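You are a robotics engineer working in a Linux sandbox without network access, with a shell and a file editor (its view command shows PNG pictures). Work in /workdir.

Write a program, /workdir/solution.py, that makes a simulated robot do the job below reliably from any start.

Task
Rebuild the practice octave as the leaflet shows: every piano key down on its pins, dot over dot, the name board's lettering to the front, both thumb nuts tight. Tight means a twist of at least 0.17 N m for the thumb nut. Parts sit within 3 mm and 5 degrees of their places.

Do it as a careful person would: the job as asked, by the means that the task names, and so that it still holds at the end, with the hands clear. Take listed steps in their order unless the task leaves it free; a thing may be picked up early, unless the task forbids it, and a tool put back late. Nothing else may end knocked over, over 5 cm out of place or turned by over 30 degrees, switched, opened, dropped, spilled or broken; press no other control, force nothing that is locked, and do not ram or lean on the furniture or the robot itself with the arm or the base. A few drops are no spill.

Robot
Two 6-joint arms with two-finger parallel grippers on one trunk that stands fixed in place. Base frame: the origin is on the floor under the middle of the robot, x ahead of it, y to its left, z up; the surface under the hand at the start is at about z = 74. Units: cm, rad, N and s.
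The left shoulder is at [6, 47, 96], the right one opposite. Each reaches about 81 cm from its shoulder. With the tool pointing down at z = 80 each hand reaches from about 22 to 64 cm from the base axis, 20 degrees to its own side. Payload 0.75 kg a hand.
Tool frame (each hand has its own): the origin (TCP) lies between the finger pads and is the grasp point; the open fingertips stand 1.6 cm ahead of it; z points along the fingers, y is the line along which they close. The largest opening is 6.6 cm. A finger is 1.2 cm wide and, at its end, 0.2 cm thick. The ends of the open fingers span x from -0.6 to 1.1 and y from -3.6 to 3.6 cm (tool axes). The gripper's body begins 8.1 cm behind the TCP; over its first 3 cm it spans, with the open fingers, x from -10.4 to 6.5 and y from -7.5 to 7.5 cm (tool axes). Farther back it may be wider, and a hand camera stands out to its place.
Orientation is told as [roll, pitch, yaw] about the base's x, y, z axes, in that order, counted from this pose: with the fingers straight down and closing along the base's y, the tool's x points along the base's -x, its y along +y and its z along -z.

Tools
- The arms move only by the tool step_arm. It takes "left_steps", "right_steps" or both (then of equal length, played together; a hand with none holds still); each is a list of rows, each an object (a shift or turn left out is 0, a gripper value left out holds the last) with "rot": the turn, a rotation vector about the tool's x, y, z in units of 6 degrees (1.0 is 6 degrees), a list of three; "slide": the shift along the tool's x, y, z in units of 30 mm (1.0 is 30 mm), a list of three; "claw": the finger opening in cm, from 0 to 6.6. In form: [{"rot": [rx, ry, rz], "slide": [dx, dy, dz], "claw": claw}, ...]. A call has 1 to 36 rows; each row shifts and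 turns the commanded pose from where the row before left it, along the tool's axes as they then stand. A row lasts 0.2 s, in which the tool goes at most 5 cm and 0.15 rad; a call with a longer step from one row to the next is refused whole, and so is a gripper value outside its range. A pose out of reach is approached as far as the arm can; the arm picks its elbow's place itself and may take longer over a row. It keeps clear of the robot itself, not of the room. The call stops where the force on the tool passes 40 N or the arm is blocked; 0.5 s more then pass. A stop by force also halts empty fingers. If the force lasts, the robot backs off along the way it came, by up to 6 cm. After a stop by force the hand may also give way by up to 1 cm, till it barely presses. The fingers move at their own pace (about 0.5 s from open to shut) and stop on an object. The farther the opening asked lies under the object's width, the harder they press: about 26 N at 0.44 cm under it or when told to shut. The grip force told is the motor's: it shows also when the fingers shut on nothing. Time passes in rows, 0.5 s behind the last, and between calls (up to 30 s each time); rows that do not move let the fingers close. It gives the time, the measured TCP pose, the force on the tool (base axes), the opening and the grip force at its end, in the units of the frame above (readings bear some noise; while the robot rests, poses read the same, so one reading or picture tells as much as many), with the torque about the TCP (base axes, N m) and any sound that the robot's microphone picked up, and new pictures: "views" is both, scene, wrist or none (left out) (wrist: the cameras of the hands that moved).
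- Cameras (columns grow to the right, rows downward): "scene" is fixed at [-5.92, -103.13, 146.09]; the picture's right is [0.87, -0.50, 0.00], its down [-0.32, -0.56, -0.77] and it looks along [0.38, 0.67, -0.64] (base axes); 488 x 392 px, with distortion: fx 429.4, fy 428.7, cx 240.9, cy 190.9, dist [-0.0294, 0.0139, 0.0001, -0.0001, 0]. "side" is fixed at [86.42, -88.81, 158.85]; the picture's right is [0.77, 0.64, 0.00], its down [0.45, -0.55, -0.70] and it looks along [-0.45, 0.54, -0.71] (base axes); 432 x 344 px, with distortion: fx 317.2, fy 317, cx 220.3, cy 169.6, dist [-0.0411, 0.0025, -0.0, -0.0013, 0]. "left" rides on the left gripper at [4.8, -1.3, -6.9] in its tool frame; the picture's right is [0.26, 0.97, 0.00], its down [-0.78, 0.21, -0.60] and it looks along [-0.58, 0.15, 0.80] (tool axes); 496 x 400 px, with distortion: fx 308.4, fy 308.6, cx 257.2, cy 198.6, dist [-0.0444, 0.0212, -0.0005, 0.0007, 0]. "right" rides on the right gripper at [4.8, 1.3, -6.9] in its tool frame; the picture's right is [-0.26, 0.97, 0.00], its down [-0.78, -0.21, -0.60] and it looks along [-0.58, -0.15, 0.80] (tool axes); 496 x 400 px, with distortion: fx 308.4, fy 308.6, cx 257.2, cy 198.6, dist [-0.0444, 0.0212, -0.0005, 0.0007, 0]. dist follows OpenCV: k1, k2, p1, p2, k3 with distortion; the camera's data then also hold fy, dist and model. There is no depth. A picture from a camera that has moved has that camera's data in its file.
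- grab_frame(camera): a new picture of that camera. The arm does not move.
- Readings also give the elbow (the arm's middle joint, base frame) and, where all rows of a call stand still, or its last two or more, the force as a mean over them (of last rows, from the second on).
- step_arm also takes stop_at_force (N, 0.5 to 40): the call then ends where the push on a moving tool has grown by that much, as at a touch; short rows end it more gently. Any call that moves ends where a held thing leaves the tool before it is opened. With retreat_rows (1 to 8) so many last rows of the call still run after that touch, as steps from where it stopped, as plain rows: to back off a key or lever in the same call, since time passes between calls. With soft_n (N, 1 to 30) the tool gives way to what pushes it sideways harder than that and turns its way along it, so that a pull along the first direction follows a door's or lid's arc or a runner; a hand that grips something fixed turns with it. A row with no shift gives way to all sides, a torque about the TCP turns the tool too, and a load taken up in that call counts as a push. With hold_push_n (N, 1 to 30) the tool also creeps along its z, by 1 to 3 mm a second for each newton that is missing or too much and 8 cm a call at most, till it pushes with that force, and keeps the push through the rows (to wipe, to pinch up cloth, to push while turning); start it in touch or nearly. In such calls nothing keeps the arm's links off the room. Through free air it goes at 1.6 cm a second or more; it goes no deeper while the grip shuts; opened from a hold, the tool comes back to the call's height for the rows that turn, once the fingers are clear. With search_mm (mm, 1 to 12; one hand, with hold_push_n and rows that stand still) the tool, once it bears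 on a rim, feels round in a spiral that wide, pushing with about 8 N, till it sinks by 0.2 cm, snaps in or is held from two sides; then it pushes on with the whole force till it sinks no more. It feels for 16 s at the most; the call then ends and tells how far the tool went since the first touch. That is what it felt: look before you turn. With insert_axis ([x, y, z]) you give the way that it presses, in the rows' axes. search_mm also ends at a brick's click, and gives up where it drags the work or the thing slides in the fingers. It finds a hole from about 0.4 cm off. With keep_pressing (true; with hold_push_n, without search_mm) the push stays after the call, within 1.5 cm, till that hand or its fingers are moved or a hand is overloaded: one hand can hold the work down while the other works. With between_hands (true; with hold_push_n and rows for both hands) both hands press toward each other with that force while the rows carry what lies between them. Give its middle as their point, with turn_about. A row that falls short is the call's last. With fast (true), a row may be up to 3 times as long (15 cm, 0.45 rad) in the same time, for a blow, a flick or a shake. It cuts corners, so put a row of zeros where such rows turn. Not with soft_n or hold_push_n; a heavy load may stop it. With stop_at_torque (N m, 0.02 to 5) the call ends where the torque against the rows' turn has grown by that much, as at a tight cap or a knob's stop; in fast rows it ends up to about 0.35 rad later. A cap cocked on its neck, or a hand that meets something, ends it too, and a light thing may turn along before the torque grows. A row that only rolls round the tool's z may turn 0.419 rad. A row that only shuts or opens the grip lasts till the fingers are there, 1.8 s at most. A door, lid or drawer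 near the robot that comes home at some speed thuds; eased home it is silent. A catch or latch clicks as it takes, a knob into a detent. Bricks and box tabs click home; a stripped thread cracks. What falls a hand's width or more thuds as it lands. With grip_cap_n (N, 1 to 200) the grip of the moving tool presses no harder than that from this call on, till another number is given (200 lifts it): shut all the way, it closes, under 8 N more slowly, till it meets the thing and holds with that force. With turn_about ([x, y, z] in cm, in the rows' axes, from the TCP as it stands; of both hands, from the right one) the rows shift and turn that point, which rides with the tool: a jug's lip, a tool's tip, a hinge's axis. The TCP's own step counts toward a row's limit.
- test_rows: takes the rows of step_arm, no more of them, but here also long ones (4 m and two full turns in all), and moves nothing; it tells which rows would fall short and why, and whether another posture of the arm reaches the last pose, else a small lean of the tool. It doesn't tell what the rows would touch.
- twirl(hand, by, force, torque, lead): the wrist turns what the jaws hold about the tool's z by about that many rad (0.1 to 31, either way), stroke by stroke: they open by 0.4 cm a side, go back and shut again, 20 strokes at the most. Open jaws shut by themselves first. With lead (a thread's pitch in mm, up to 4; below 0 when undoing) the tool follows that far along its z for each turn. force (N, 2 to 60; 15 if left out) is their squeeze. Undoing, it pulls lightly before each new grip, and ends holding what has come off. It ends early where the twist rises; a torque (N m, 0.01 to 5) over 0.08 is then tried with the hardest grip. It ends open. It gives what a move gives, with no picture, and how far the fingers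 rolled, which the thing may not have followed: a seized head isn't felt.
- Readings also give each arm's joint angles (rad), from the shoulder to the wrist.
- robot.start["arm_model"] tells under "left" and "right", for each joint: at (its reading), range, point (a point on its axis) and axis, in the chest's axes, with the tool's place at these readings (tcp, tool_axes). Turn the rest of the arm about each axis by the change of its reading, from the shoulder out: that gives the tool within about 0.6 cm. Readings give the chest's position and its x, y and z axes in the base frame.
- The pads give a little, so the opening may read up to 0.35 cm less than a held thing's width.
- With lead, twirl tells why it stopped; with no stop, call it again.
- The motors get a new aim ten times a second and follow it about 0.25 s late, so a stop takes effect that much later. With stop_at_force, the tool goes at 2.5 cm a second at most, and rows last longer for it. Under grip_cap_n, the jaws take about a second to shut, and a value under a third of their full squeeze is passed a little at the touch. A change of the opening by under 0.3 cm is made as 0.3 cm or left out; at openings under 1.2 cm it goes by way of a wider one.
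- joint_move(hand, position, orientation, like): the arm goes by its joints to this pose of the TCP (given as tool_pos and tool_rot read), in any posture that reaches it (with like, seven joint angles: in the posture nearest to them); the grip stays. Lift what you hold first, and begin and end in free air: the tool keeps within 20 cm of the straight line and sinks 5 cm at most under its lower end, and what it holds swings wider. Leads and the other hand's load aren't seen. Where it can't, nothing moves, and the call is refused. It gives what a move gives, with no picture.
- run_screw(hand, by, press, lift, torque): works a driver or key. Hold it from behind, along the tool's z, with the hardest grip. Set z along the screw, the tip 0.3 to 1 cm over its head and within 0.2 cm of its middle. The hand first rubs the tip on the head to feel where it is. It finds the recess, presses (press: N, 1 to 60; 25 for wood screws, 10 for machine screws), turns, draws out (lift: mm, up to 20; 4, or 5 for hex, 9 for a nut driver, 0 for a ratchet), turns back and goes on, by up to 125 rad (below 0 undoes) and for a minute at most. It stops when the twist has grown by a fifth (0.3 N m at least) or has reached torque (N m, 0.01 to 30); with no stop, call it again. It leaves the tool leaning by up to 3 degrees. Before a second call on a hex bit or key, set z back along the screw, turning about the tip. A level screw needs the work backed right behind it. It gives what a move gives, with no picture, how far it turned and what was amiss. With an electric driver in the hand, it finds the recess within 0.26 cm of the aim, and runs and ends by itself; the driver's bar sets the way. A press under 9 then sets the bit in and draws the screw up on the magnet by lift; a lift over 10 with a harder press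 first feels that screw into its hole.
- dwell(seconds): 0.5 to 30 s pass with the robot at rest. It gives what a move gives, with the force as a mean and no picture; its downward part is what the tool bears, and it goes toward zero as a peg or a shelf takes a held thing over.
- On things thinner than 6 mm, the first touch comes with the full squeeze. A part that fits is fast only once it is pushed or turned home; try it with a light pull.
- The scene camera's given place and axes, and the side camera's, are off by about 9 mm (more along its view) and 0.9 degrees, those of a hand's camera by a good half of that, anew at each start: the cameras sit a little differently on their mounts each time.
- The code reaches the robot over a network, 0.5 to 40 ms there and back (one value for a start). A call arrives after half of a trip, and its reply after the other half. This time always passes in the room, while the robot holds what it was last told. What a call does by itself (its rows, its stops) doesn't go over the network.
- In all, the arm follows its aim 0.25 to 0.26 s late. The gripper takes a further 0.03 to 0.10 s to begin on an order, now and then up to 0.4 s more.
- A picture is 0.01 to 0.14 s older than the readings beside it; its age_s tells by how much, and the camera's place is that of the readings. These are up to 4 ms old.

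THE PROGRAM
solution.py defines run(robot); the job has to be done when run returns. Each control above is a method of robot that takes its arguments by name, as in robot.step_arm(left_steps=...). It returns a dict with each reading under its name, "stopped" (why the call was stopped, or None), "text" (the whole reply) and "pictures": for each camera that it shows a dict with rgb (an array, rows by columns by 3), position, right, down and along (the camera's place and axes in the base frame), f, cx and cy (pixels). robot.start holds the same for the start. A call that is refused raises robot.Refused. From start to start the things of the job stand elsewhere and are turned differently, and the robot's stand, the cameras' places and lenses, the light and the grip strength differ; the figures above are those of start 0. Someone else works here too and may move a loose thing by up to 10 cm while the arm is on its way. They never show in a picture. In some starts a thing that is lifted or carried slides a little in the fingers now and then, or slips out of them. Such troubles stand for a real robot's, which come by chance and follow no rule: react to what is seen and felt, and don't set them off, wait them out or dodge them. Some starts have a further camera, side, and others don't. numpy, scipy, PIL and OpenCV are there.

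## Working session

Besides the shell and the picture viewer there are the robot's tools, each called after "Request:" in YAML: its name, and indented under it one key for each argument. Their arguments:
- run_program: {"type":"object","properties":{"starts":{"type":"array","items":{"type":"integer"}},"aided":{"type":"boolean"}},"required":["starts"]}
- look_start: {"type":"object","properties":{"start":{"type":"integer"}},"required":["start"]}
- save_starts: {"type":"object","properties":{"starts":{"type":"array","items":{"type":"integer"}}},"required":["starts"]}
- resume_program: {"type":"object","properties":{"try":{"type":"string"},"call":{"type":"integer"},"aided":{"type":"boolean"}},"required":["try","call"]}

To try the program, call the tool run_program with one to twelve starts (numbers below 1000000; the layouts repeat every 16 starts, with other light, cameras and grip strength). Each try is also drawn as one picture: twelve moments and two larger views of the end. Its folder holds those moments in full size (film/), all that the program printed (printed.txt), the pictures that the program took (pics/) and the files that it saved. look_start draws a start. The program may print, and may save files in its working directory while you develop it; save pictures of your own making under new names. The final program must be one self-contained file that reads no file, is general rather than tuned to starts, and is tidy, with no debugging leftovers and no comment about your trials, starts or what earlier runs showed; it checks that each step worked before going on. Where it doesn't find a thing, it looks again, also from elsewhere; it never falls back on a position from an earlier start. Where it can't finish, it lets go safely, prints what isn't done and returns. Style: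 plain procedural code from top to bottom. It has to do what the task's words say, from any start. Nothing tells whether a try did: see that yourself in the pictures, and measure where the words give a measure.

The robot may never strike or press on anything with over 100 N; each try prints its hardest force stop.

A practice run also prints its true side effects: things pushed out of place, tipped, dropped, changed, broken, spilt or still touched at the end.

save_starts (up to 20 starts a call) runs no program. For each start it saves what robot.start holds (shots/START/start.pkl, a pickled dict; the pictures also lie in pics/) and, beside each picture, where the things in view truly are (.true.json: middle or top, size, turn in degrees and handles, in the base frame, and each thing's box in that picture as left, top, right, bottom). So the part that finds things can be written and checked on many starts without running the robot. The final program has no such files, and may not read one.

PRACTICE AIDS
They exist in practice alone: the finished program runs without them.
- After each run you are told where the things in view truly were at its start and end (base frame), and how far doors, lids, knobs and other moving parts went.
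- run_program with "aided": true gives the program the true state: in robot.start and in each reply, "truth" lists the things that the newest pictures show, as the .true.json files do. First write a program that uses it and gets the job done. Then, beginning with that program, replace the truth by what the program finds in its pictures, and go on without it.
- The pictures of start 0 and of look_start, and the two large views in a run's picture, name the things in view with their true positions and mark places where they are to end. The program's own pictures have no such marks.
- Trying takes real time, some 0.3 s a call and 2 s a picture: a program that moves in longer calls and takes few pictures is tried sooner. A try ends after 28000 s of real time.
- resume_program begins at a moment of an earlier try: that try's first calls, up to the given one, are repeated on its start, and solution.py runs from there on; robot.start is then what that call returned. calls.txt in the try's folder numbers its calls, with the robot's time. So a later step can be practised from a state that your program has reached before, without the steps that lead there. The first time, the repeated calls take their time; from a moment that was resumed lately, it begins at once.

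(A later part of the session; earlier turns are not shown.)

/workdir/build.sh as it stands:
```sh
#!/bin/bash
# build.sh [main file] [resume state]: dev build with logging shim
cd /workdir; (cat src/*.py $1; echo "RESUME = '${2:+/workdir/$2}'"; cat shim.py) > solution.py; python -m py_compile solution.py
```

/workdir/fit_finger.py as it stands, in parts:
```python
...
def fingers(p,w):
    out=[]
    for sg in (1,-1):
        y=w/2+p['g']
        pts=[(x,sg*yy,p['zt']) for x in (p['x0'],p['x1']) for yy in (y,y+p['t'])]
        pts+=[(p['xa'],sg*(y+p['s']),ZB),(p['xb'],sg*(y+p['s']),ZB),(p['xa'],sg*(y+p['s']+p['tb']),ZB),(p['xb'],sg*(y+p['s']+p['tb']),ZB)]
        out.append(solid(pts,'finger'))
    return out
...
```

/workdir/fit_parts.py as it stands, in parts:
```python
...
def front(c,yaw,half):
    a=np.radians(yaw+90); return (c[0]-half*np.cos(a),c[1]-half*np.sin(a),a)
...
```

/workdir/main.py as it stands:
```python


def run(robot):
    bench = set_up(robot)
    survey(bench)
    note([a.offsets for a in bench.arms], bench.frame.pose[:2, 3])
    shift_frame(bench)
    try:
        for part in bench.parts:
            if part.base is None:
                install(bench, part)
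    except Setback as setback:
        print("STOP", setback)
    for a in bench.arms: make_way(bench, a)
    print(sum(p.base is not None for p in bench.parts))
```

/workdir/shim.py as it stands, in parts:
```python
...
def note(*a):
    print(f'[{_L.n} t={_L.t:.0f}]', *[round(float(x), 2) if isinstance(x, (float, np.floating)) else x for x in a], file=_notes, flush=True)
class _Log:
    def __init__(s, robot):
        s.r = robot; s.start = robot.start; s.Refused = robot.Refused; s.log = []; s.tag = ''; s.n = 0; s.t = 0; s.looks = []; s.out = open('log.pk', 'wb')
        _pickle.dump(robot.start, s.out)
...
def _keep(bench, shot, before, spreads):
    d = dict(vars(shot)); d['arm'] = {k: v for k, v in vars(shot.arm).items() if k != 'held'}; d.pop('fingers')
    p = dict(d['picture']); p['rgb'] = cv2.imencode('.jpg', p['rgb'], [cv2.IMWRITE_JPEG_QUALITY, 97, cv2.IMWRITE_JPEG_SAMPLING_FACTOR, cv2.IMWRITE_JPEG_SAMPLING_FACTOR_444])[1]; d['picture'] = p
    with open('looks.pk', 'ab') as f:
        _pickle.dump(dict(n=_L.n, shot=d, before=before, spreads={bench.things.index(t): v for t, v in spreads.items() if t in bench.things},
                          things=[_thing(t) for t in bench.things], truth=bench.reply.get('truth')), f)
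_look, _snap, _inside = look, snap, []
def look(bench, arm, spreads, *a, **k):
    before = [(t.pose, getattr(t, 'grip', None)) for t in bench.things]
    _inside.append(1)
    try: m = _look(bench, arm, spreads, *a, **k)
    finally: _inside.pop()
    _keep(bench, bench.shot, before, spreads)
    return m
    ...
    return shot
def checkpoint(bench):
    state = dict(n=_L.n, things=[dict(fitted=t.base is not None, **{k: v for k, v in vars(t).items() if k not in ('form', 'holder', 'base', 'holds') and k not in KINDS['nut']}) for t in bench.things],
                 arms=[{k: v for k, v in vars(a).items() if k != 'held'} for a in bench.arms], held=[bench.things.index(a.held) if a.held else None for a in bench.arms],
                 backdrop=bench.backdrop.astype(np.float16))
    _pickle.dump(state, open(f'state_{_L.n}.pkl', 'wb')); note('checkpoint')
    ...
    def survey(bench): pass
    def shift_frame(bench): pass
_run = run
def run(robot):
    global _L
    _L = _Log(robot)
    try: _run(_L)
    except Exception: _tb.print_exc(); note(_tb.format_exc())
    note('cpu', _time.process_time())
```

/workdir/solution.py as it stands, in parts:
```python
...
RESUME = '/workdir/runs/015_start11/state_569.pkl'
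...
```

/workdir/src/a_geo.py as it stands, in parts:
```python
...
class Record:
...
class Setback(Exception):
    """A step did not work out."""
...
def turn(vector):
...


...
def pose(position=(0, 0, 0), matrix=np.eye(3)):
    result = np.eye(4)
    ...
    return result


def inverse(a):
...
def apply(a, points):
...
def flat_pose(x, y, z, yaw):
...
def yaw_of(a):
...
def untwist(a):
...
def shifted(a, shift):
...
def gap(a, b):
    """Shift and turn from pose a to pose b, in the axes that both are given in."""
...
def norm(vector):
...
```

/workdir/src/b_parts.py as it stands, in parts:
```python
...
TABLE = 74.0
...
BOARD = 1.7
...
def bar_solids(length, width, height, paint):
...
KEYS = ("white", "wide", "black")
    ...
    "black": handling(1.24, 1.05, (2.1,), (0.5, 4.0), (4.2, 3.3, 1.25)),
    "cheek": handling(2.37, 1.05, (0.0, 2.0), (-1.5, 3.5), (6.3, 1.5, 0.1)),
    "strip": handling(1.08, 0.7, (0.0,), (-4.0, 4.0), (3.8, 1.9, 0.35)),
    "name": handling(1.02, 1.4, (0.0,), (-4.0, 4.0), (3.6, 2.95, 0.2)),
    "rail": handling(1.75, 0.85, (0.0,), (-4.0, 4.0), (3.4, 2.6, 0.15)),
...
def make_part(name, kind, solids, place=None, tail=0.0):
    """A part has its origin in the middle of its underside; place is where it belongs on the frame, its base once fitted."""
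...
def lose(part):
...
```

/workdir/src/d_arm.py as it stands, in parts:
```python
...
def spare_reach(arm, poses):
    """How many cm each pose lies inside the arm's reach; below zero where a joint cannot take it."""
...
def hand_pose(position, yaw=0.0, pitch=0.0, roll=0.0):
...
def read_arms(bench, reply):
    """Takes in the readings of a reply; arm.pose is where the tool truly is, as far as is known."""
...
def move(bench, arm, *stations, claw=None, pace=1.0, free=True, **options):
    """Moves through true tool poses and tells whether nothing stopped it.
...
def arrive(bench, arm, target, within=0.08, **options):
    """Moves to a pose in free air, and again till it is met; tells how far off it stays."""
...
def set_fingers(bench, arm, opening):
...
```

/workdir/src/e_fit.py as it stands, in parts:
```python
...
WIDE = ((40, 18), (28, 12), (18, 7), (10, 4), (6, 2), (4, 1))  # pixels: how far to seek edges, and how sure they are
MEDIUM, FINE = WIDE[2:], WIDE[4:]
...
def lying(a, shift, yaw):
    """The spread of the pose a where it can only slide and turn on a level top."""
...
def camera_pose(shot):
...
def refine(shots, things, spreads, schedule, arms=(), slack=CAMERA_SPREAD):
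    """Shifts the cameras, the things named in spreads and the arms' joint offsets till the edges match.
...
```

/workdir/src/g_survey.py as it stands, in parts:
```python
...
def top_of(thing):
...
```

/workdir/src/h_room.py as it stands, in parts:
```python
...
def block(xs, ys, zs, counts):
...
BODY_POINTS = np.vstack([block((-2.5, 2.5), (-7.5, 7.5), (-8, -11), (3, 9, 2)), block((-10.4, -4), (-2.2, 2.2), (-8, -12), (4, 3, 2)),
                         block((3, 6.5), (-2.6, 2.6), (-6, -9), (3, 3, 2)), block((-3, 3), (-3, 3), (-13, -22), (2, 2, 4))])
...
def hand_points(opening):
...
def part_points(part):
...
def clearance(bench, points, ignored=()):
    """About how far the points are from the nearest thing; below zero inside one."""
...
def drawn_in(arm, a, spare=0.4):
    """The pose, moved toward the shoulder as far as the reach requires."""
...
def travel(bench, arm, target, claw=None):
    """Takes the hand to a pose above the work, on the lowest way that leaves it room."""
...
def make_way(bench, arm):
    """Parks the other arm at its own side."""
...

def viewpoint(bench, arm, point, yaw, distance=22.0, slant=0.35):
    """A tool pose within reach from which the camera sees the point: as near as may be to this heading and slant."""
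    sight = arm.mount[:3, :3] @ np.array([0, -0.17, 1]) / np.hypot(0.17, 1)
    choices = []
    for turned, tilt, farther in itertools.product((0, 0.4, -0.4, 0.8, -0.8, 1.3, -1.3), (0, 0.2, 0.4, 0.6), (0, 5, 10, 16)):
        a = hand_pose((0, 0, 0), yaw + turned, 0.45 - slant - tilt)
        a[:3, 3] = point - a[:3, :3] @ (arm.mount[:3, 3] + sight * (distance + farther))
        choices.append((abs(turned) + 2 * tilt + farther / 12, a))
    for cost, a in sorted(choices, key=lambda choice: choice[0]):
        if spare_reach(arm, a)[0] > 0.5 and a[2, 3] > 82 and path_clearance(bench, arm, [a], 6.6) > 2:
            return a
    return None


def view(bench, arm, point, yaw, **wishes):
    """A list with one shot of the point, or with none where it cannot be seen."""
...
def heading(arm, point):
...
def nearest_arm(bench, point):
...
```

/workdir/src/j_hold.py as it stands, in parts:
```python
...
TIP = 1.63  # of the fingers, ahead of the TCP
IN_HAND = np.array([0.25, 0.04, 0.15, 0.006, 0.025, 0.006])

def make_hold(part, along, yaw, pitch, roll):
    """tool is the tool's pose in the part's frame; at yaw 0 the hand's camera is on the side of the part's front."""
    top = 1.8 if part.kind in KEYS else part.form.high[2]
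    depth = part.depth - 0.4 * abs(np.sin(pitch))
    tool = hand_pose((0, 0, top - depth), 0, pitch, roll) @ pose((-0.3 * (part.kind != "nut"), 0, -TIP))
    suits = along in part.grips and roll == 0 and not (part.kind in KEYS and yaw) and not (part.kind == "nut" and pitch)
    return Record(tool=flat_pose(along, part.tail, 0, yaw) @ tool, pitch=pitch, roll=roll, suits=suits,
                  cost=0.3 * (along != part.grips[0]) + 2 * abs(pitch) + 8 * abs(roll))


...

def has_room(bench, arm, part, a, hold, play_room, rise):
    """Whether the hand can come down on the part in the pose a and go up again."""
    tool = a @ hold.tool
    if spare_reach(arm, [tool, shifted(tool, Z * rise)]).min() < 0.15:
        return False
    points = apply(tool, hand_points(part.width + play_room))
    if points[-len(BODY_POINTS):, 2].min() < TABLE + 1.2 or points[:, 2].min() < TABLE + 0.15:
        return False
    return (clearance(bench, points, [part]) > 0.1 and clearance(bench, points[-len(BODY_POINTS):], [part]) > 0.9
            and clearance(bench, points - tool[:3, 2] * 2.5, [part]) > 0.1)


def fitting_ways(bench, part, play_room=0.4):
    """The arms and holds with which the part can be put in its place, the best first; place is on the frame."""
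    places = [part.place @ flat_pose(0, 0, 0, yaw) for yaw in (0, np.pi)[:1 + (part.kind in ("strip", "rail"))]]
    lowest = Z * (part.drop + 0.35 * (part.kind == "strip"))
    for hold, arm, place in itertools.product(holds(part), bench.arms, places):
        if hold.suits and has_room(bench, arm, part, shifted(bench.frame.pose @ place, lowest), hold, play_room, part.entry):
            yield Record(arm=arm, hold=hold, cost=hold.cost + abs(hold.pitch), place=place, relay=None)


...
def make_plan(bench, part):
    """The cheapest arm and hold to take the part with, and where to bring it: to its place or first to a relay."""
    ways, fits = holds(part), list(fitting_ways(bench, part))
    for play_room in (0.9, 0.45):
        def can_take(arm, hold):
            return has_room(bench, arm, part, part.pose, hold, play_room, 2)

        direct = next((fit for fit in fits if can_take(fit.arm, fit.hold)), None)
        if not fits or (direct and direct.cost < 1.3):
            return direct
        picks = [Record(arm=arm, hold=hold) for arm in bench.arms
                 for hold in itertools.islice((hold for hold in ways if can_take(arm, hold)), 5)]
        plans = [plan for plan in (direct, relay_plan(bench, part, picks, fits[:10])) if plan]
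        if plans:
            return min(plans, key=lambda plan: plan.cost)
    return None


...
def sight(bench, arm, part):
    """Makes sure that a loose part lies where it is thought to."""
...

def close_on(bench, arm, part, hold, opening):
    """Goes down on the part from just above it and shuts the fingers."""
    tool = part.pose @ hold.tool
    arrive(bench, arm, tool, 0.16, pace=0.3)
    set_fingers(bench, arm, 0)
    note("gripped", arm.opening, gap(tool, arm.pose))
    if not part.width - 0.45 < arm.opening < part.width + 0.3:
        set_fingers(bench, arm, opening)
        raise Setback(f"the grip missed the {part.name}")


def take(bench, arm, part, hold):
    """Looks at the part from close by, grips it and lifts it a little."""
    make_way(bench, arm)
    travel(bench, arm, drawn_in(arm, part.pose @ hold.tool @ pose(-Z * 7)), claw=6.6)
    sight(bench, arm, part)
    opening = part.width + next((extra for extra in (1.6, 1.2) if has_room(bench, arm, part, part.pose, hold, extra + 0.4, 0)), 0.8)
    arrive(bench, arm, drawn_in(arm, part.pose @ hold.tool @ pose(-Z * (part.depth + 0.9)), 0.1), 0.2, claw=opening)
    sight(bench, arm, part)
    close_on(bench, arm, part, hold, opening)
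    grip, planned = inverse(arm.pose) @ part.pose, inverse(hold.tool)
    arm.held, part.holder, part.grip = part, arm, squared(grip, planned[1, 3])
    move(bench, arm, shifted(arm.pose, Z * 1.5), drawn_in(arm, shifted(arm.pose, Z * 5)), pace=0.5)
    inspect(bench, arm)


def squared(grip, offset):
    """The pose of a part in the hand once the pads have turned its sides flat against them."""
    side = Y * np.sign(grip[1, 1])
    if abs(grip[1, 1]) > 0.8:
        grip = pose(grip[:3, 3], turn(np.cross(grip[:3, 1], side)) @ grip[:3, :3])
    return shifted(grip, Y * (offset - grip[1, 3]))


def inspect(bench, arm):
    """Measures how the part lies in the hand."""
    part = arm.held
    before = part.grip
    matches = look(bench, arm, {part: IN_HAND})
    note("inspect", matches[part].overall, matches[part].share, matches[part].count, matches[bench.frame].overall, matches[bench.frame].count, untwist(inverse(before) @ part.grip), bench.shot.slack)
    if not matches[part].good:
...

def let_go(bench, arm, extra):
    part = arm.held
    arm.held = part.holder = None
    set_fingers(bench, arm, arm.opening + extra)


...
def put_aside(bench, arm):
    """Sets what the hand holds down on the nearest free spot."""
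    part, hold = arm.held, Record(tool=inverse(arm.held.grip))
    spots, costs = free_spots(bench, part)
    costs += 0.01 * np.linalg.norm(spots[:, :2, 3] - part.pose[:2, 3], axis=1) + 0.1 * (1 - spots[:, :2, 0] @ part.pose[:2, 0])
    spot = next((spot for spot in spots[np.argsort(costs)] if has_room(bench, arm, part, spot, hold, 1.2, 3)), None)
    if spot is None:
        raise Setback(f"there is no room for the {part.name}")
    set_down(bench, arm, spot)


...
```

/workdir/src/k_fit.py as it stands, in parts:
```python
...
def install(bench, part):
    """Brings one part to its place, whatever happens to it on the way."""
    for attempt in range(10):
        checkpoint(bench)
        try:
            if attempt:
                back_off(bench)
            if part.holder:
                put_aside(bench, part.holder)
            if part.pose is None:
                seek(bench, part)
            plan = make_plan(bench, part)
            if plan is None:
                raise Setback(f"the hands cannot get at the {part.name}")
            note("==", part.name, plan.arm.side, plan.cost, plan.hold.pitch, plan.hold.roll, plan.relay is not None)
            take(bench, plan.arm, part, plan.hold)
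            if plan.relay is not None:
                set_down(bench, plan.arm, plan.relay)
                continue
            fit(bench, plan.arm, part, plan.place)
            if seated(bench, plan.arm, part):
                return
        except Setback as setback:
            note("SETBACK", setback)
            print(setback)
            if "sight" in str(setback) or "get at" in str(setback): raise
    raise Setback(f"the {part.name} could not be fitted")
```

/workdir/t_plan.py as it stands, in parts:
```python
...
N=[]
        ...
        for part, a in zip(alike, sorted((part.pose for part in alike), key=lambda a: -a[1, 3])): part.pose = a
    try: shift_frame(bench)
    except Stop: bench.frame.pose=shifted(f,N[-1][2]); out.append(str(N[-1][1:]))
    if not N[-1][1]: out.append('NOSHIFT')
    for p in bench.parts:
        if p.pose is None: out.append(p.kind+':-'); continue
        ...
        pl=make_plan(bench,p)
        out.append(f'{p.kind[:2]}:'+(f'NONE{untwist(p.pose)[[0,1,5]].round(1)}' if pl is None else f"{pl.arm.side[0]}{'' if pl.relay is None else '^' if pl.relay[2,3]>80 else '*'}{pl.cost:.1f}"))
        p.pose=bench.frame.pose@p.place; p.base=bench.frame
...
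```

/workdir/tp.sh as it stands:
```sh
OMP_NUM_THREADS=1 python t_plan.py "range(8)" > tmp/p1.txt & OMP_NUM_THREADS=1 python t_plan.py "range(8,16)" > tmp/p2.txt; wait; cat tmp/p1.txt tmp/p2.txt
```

```bash
cd /workdir; python - <<'EOF'
def sub(path, old, new, count=1):
    s=open(path).read(); assert old in s, (path, old); open(path,'w').write(s.replace(old,new,count))
def between(path, a, b, new):
    s=open(path).read(); i=s.index(a); j=s.index(b,i) if b else len(s); open(path,'w').write(s[:i]+new+s[j:])

between('src/h_room.py','def look(bench','def viewpoint','''def register(bench, shot, spreads, schedule=MEDIUM):
    """Fits the camera and the things named in spreads to the newest shot and trims the arm's pose by that."""
    shot.slack = np.zeros(6)
    untrimmed = camera_pose(shot)
    matches = refine([shot], bench.things, spreads, schedule)
    shot.arm.trim = camera_pose(shot) @ inverse(untrimmed)
    read_arms(bench, bench.reply)
    bench.shot = shot
    return matches


def look(bench, arm, spreads):
    return register(bench, snap(bench, arm), spreads)


''')
p='src/j_hold.py'
between(p,'def make_hold','def has_room','''def make_hold(part, side, along, yaw, pitch, roll):
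    """tool is the tool's pose in the part's frame; at yaw 0 the hand's camera is on the side of the part's front.

    The hand comes from the part's top, turned by so many quarters about its length as side tells.
    """
    top = 1.8 if part.kind in KEYS else part.form.high[2]
    width, height = (top, part.width) if side % 2 else (part.width, top)
    lowest = 0.3 + (width / 2 + 0.45) * abs(np.sin(roll))
    level = max(height - part.depth - 1.5 * abs(roll), lowest) + 0.4 * abs(np.sin(pitch))
    middle = pose((along, part.tail, top / 2), turn(X * side * np.pi / 2) @ turn(Z * yaw))
    tool = middle @ hand_pose((0, 0, level - height / 2), 0, pitch, roll) @ pose((-0.3 * (part.kind != "nut"), 0, -TIP))
    suits = along in part.grips and not (side or roll or (part.kind in KEYS and yaw) or (part.kind == "nut" and pitch))
    return Record(tool=tool, middle=middle, width=width, depth=height - level, pitch=pitch, roll=roll, suits=suits,
                  cost=0.3 * (along != part.grips[0]) + 2 * abs(pitch) + 8 * abs(roll))


@functools.lru_cache
def holds(part, side=0):
    """The ways to hold a part, the best first; some suit its fitting too."""
    yaws = np.arange(12) * np.pi / 6 if part.kind == "nut" else (0, np.pi)
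    pitches = (0, -0.1, 0.15, -0.2, 0.3, -0.3, -0.45, 0.45, -0.6, -0.75, -0.9)
    rolls = (0,) if part.kind == "nut" else (0, 0.15, -0.15, 0.3, -0.3, 0.45, -0.45, 0.6, -0.6, 0.7, -0.7)
    found = (make_hold(part, side, *way) for way in itertools.product(part.grips + part.spare_grips, yaws, pitches, rolls))
    return sorted((hold for hold in found if hold.depth > 0.35 + hold.width / 2 * abs(np.sin(hold.roll))), key=lambda hold: hold.cost)


''')
between(p,'def has_room','def fitting_ways','''def has_room(bench, arm, part, a, hold, play_room, rise):
    """Whether the hand can come down on the part in the pose a and go up again; fitted keys give way to a finger."""
    tool = a @ hold.tool
    if spare_reach(arm, [tool, shifted(tool, Z * rise)]).min() < 0.15:
        return False
    points = apply(tool, hand_points(hold.width + play_room))
    if points[-len(BODY_POINTS):, 2].min() < TABLE + 1.2 or points[:, 2].min() < TABLE + 0.1:
        return False
    soft = [key for key in bench.parts if key.kind in KEYS and key.base and part.kind == "strip"]
    return (clearance(bench, points, [part, *soft]) > 0.1 and clearance(bench, points[-len(BODY_POINTS):], [part]) > 0.9
            and clearance(bench, points - tool[:3, 2] * 2.5, [part]) > 0.1)


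''')
sub(p,'''def fitting_ways(bench, part, play_room=0.4):''','''def fitting_ways(bench, part):''')
sub(p,'''hold, play_room, part.entry):''','''hold, 0.4, part.entry):''')
sub(p,'''has_room(bench, arm, part, part.pose, hold, play_room, 2)''','''has_room(bench, arm, part, part.pose, hold, play_room, 1)''')
between(p,'def close_on','def let_go','''def close_on(bench, arm, part, hold, opening):
    """Goes down on the part from just above it and shuts the fingers."""
    tool = part.pose @ hold.tool
    arrive(bench, arm, tool, 0.16, pace=0.3)
    set_fingers(bench, arm, 0)
    note("gripped", arm.opening, gap(tool, arm.pose))
    if not hold.width - 0.45 < arm.opening < hold.width + 0.3 + abs(hold.roll):
        set_fingers(bench, arm, opening)
        raise Setback(f"the grip missed the {part.name}")


def take(bench, arm, part, hold):
    """Looks at the part from close by, grips it and lifts it a little."""
    make_way(bench, arm)
    travel(bench, arm, drawn_in(arm, part.pose @ hold.tool @ pose(-Z * 7)), claw=6.6)
    sight(bench, arm, part)
    extras = [extra for extra in (2.4 * bool(hold.roll), 1.6, 1.2) if has_room(bench, arm, part, part.pose, hold, extra + 0.4, 0)]
    opening = hold.width + max([0.8, *extras])
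    arrive(bench, arm, drawn_in(arm, part.pose @ hold.tool @ pose(-Z * (hold.depth + 0.9 + 2 * abs(hold.roll))), 0.1), 0.2, claw=opening)
    sight(bench, arm, part)
    close_on(bench, arm, part, hold, opening)
    grip = inverse(arm.pose) @ part.pose
    arm.held, part.holder, part.grip = part, arm, squared(grip, hold, 1.0)
    move(bench, arm, drawn_in(arm, shifted(arm.pose, Z * 1.5), 0.1), drawn_in(arm, shifted(arm.pose, Z * 5)), pace=0.5)
    inspect(bench, arm, [squared(grip, hold, share) for share in (0.5, 0.0) if hold.roll])


def squared(grip, hold, share):
    """The pose of a part in the hand once the pads have turned its sides flat against them, or by a share of that."""
    across = (grip @ hold.middle)[:3, 1]
    axis = np.cross(across, Y * np.sign(across[1]))
    grip = pose(Z * TIP, turn(share * axis * np.arcsin(norm(axis)) / max(norm(axis), 1e-9))) @ pose(-Z * TIP) @ grip
    return shifted(grip, -Y * share * (grip @ hold.middle)[1, 3])


def inspect(bench, arm, guesses=()):
    """Measures how the part lies in the hand, starting from how it lay, from these guesses and, if need be, from others."""
    part, shot, tried = arm.held, snap(bench, arm), []
    before = part.grip
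    slid = [pose((x, 0, 1), turn(Y * pitch)) @ pose(-Z) @ before for x in (0, 0.8, -0.8, 1.6, -1.6) for pitch in (0, 0.15, -0.15, 0.3, -0.3)]
    for group in ([before, *guesses], slid[1:]):
        for part.grip in group:
            match = register(bench, shot, {part: IN_HAND})[part]
            tried.append((match.overall * (1 if match.good else 0.5), part.grip))
        if max(score for score, grip in tried) > 0.2:
            break
    if len(tried) > 1:
        note("GUESSES", np.array([score for score, grip in tried]))
        part.grip = max(tried, key=lambda item: item[0])[1]
    matches = register(bench, shot, {part: IN_HAND}, FINE)
    note("inspect", matches[part].overall, matches[part].share, matches[part].count, matches[bench.frame].overall, matches[bench.frame].count, untwist(inverse(before) @ part.grip), bench.shot.slack)
    return matches


''')
sub(p,'''Record(tool=inverse(arm.held.grip))''','''Record(tool=inverse(arm.held.grip), width=arm.opening)''')
between(p,'def shift_frame',None,'''def draw_near(bench, part):
    """Hooks the open fingers behind a flat part that lies too far off, and draws it toward the robot."""
    arm, middle = nearest_arm(bench, part.pose[:3, 3]), apply(part.pose, (part.form.low + part.form.high) / 2)
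    yaw = yaw_of(part.pose) + np.pi / 2
    yaw += np.pi * (np.cos(yaw - heading(arm, middle)) < 0)
    away = turn(Z * yaw) @ X
    for lean in np.arange(0.1, 0.9, 0.1):
        hook = hand_pose(np.r_[middle[:2], TABLE + 0.7] + away * (2.4 + lean), yaw, -lean) @ pose(-Z * TIP)
        if spare_reach(arm, shifted(hook, Z * 2.5))[0] > 0.3:
            break
    pulls = [pull for pull in range(2, 14) if clearance(bench, apply(shifted(part.pose, -away * pull), part_points(part)), [part]) < 1.0]
    pull = min([14, *pulls]) - 1
    note("draw near", part.name, arm.side, lean, pull, spare_reach(arm, hook), clearance(bench, apply(hook, hand_points(6.6))))
    if top_of(part) > TABLE + 1.6 or pull < 2 or spare_reach(arm, hook)[0] < 0 or clearance(bench, apply(hook, hand_points(6.6))) < 0.2:
        raise Setback(f"the hands cannot get at the {part.name}")
    make_way(bench, arm)
    travel(bench, arm, drawn_in(arm, shifted(hook, Z * 5 - away * 3)), claw=6.6)
    sight(bench, arm, part)
    arrive(bench, arm, shifted(hook, Z * 2.5), 0.3)
    arrive(bench, arm, hook, 0.2, pace=0.3)
    end = shifted(hook, -away * (pull + 0.8))
    move(bench, arm, end, pace=0.2, free=False)
    move(bench, arm, drawn_in(arm, shifted(end, away * 0.7), 0.1), drawn_in(arm, shifted(end, Z * 4 + away * 0.7)), pace=0.4)
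    part.pose = shifted(part.pose, -away * pull)
    lose(part)


def frame_shift(bench):
    """The least shift of the frame with which the hands can get at all its places."""
    frame, home = bench.frame, bench.frame.pose
    outline = block((-1.4, 26.5), (-11.9, 11.9), (1, 1), (20, 16, 1))
    for shift in sorted((np.array([x, y, 0.0]) for x in range(-3, 4) for y in range(-2, 3)), key=norm):
        suits = clearance(bench, apply(shifted(home, shift), outline), [frame]) > 0.3
        for margin in (-0.4, 0.4):
            frame.pose = shifted(home, shift + X * margin)
            suits = suits and all(next(fitting_ways(bench, part), None) for part in reversed(bench.parts))
        frame.pose = home
        if suits:
            return shift
    return np.zeros(3)


def shift_frame(bench, shift):
    """Takes the frame by its back rail and draws it along the table."""
    frame, home = bench.frame, bench.frame.pose
    handle = make_part("frame", "handle", bar_solids(8, 2.3, 1.03, "board"))
    handle.pose = home @ flat_pose(24.4, 0, BOARD, np.pi / 2)
    ways = ((arm, hold) for hold in holds(handle) for arm in bench.arms if not hold.roll
            and all(has_room(bench, arm, handle, handle.pose, hold, 1.5, 3) and spare_reach(arm, shifted(handle.pose, step) @ hold.tool)[0] > 0.5 for step in (0, shift)))
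    arm, hold = next(ways, (None, None))
    note("frame shift", shift, arm and arm.side, arm and hold.pitch)
    if arm is None:
        raise Setback("the hands cannot get at the frame")
    make_way(bench, arm)
    travel(bench, arm, drawn_in(arm, handle.pose @ hold.tool @ pose(-Z * 3)), claw=4.0)
    look(bench, arm, {})
    close_on(bench, arm, handle, hold, 4.0)
    gripped = arm.pose
    move(bench, arm, shifted(gripped, shift * (1 + 0.3 / norm(shift))), pace=0.1, free=False)
    note("dragged", gap(gripped, arm.pose), bench.reply[arm.side + "_contact_force"])
    frame.pose = shifted(home, (arm.pose[:3, 3] - gripped[:3, 3]) * [1, 1, 0])
    set_fingers(bench, arm, 4.0)
    move(bench, arm, drawn_in(arm, arm.pose @ pose(-Z * 5)), pace=0.6)
    middle = apply(frame.pose, (12, 0, BOARD))
    shots = [shot for turned in (0, -0.8) for shot in view(bench, arm, middle, heading(arm, middle) + turned, distance=25)]
    match = refine(shots, bench.things, {frame: lying(frame.pose, 1, 0.05)}, WIDE)[frame]
    note("frame", match.overall, gap(home, frame.pose))
''')
sub('src/b_parts.py','''(0.0, 2.0), (-1.5, 3.5)''','''(0.0, 2.0), (-1.5, 3.5, 4.8)''')
sub('src/b_parts.py','''0.7, (0.0,), (-4.0, 4.0)''','''0.7, (0.0,), (-4.0, 4.0, -7.0, 7.0)''')
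sub('src/b_parts.py','''1.4, (0.0,), (-4.0, 4.0)''','''1.4, (0.0,), (-4.0, 4.0, -6.0, 6.0)''')
sub('src/j_hold.py','''cost=0.3 * (along != part.grips[0])''','''cost=0.15 * abs(along - part.grips[0])''')
sub('src/k_fit.py','''                raise Setback(f"the hands cannot get at the {part.name}")
''','''                draw_near(bench, part)
                continue
''')
sub('main.py','''    shift_frame(bench)
''','''    for _ in range(0 if RESUME else 2):
        shift = frame_shift(bench)
        if shift.any(): shift_frame(bench, shift)
''')
sub('shim.py',"\n    def shift_frame(bench): pass","")
between('shim.py','_look, _snap, _inside','def checkpoint','''_refine, _snap, _pending = refine, snap, []
def _flush(bench):
    for shot, before in _pending: _keep(bench, shot, before, {})
    _pending.clear()
def snap(bench, arm):
    shot = _snap(bench, arm); shot.n = _L.n
    _pending.append((shot, [(t.pose, getattr(t, 'grip', None)) for t in bench.things]))
    return shot
_play = play
def play(bench, *a, **k):
    _flush(bench); _L.bench = bench
    return _play(bench, *a, **k)
''')
sub('shim.py',"dict(n=_L.n, shot=d,","dict(n=shot.n, shot=d,")
sub('shim.py',"    note('cpu'","    if _pending: _flush(_L.bench)\n    note('cpu'")
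sub('shim.py',"s.tag = ''; ","s.tag = ''; s.bench = None; ")
sub('t_plan.py','''    try: shift_frame(bench)
    except Stop: bench.frame.pose=shifted(f,N[-1][2]); out.append(str(N[-1][1:]))
    if not N[-1][1]: out.append('NOSHIFT')
''','''    sh=frame_shift(bench)
    try: sh.any() and shift_frame(bench,sh)
    except Stop: bench.frame.pose=shifted(f,sh); out.append(str(N[-1][1:]))
''')
sub('t_plan.py','''        out.append(f'{p.kind[:2]}:'+''','''        if pl is None:
            try: draw_near(bench,p)
            except (Stop,Setback) as e: out.append(repr(e)+str(N[-1][2:]))
        if pl is None or pl.hold.roll: out.append(f'roll{pl and pl.hold.roll}')
        if p.kind not in KEYS or pl is None: out.append(f'{p.kind[:2]}:'+''')
EOF
bash tp.sh
```

```text
0 4 (array([2., 0., 0.]), 'right', 0) ch:r0.0 ch:r0.0 roll-0.15 st:r*4.1 na:l*2.3 ra:r0.0 nu:r0.0 nu:r0.0
1 4 roll-0.7 ch:l*7.5 ch:r0.0 st:l0.9 na:l*1.5 Stop()('right', np.float64(0.6), 9, array([0.346]), np.float64(0.34477931329161327)) rollNone ra:NONE[ 66.1 -16.   -1.4] nu:r0.0 nu:r0.0
2 4 ch:l*3.1 roll0.15 ch:r*2.6 roll-0.3 st:l*3.9 na:l*1.4 ra:r0.0 nu:r0.0 nu:r0.0
3 4 (array([-1.,  0.,  0.]), 'right', 0) ch:r1.8 ch:r0.0 st:l*3.0 na:l1.8 ra:r0.0 nu:r*1.8 nu:r0.0
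4 5 ch:l*3.1 ch:r1.4 st:l0.0 roll-0.45 na:l*5.5 ra:r0.0 nu:r*2.7 nu:r0.0
5 4 (array([-1.,  0.,  0.]), 'right', 0) roll0.6 ch:r*6.2 ch:r1.4 st:l0.9 roll-0.45 na:l*5.1 ra:r0.0 nu:r*2.6 nu:r*1.5
6 4 roll0.3 ch:r*4.1 ch:r0.3 st:l0.9 na:l2.2 ra:r0.0 nu:r0.0 nu:r0.0
7 4 (array([-1.,  0.,  0.]), 'right', 0) ch:r1.8 roll0.15 ch:r*2.9 st:l0.9 roll-0.15 na:l*2.7 ra:r0.0 nu:r0.0 nu:r0.0
8 4 (array([-1.,  0.,  0.]), 'right', 0) roll0.3 ch:r*4.9 ch:r0.3 st:l0.9 na:l2.2 ra:r0.3 nu:r*1.6 nu:r0.0
9 4 (array([-1.,  0.,  0.]), 'right', 0) ch:r*3.1 ch:r0.3 st:l0.9 roll-0.15 na:l*3.3 ra:r0.0 nu:r0.0 nu:r*2.2
10 4 (array([-1.,  0.,  0.]), 'right', 0) ch:l*2.9 ch:l*3.5 st:l0.9 na:l2.2 ra:r0.0 nu:r0.0 nu:r*1.6
11 4 ch:r2.1 ch:r0.0 st:l*1.4 na:l*1.6 ra:r0.4 nu:r*1.8 nu:r0.0
12 5 white:- white:- ch:l2.1 ch:r1.8 Setback('the hands cannot get at the front strip')('left', np.float64(0.1), 1, array([4.249]), np.float64(0.624384188558607)) rollNone st:NONE[50.9 13.7  1.6] na:l0.0 ra:r0.0 nu:r^5.6 nu:r0.0
13 5 (array([-2.,  2.,  0.]), 'right', 0.45) roll0.3 ch:l*5.2 ch:r2.2 st:l0.0 na:l1.8 Setback('the hands cannot get at the rail')('right', np.float64(0.7000000000000001), 7, array([1.24]), np.float64(0.16714811200129986)) rollNone ra:NONE[ 74.7 -41.1  -1.6] nu:r^6.1 nu:r*1.5
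14 5 (array([-1.,  0.,  0.]), 'right', 0) ch:r2.1 roll0.6 ch:r*7.3 roll-0.3 st:l*5.6 roll0.15 na:l*4.2 ra:r0.0 nu:r*1.6 nu:r0.0
15 4 (array([2., 0., 0.]), 'right', 0) ch:r0.0 ch:r0.0 st:l0.9 na:l1.8 ra:r0.0 nu:r0.0 nu:r0.0
```

```bash
cd /workdir; cat > ed.py <<'EOF'
def sub(path, old, new, count=1):
    s=open(path).read(); assert old in s, (path, old); open(path,'w').write(s.replace(old,new,count))
def between(path, a, b, new):
    s=open(path).read(); i=s.index(a); j=s.index(b,i) if b else len(s); open(path,'w').write(s[:i]+new+s[j:])
EOF
python - <<'EOF'
from ed import *
p='src/j_hold.py'
sub(p,'''spare_reach(arm, shifted(hook, Z * 2.5))[0] > 0.3''','''spare_reach(arm, [hook, shifted(hook, Z * 2.5)]).min() > 0.3''')
sub(p,'''        for margin in (-0.4, 0.4):
            frame.pose = shifted(home, shift + X * margin)''','''        for margin in (-0.3, 0.3):
            frame.pose = shifted(home, shift + X * margin * (1 + 1.5 * shift.any()))''')
sub(p,'''        picks = [Record(arm=arm, hold=hold) for arm in bench.arms
                 for hold in itertools.islice((hold for hold in ways if can_take(arm, hold)), 5)]
''','''        picks = []
        for arm, hold in itertools.product(bench.arms, ways):
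            if sum(pick.arm is arm and pick.hold.pitch == hold.pitch for pick in picks) < 2 and can_take(arm, hold):
                picks.append(Record(arm=arm, hold=hold))
''')
EOF
bash tp.sh | cut -c1-260; ./build.sh main.py
```

```text
0 6 (array([2., 0., 0.]), 'right', 0) ch:r0.0 ch:r0.0 roll-0.15 st:r*4.1 na:l*2.3 ra:r0.0 nu:r0.0 nu:r0.0
1 5 roll-0.7 ch:l*7.5 ch:r0.0 st:l0.9 na:l*1.5 Stop()('right', np.float64(0.7000000000000001), 9, array([2.332]), np.float64(0.45660197872715713)) rollNone ra:NONE[ 66.1 -16.   -1.4] nu:r0.0 nu:r0.0
2 5 ch:l*3.1 roll0.15 ch:r*2.6 roll-0.3 st:l*3.9 na:l*1.4 ra:r0.0 nu:r0.0 nu:r0.0
3 5 ch:r1.8 ch:r0.0 st:l*3.0 na:l2.2 ra:r0.0 nu:r*1.8 nu:r0.0
4 6 ch:l*3.1 ch:r1.4 st:l0.0 roll-0.45 na:l*5.5 ra:r0.0 nu:r*2.7 nu:r0.0
5 7 (array([-1.,  0.,  0.]), 'right', 0) roll0.6 ch:r*6.2 ch:r1.4 st:l0.9 roll-0.45 na:l*5.1 ra:r0.0 nu:r*2.6 nu:r*1.5
6 4 roll0.3 ch:r*4.1 ch:r0.3 st:l0.9 na:l2.2 ra:r0.0 nu:r0.0 nu:r0.0
7 6 (array([-1.,  0.,  0.]), 'right', 0) ch:r1.8 roll0.15 ch:r*2.9 st:l0.9 roll-0.15 na:l*2.7 ra:r0.0 nu:r0.0 nu:r0.0
8 6 (array([-1.,  0.,  0.]), 'right', 0) roll0.3 ch:r*4.9 ch:r0.3 st:l0.9 na:l2.2 ra:r0.3 nu:r*1.6 nu:r0.0
9 5 (array([-1.,  0.,  0.]), 'right', 0) ch:r*3.1 ch:r0.3 st:l0.9 roll-0.15 na:l*3.3 ra:r0.0 nu:r0.0 nu:r*2.2
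10 6 (array([-1.,  0.,  0.]), 'right', 0) ch:l*2.9 ch:l*3.5 st:l0.9 na:l2.2 ra:r0.0 nu:r0.0 nu:r*1.6
11 4 ch:r2.1 ch:r0.0 st:l*1.4 na:l*1.6 ra:r0.4 nu:r*1.8 nu:r0.0
12 8 (array([1.5, 0. , 0. ]), 'right', 0) white:- white:- ch:l2.1 ch:r1.8 st:l0.0 na:l0.3 ra:r0.0 nu:r*3.1 nu:r0.0
13 8 (array([-2.5,  2. ,  0. ]), 'right', 0.45) roll0.3 ch:l*5.2 ch:r2.2 st:l0.0 na:l1.8 Stop()('right', np.float64(0.7000000000000001), 7, array([0.622]), np.float64(0.45660085358139213)) rollNone ra:NONE[ 74.7 -41.1  -1.6] nu:r^6.1 nu:r*1.5
14 6 (array([-1.,  0.,  0.]), 'right', 0) ch:r2.1 roll0.6 ch:r*7.3 roll-0.3 st:l*5.6 roll0.15 na:l*4.2 ra:r0.0 nu:r*1.6 nu:r0.0
15 7 (array([2.5, 0. , 0. ]), 'right', 0) ch:r0.0 ch:r0.0 st:l0.9 na:l1.8 ra:r0.0 nu:r0.0 nu:r0.0
```

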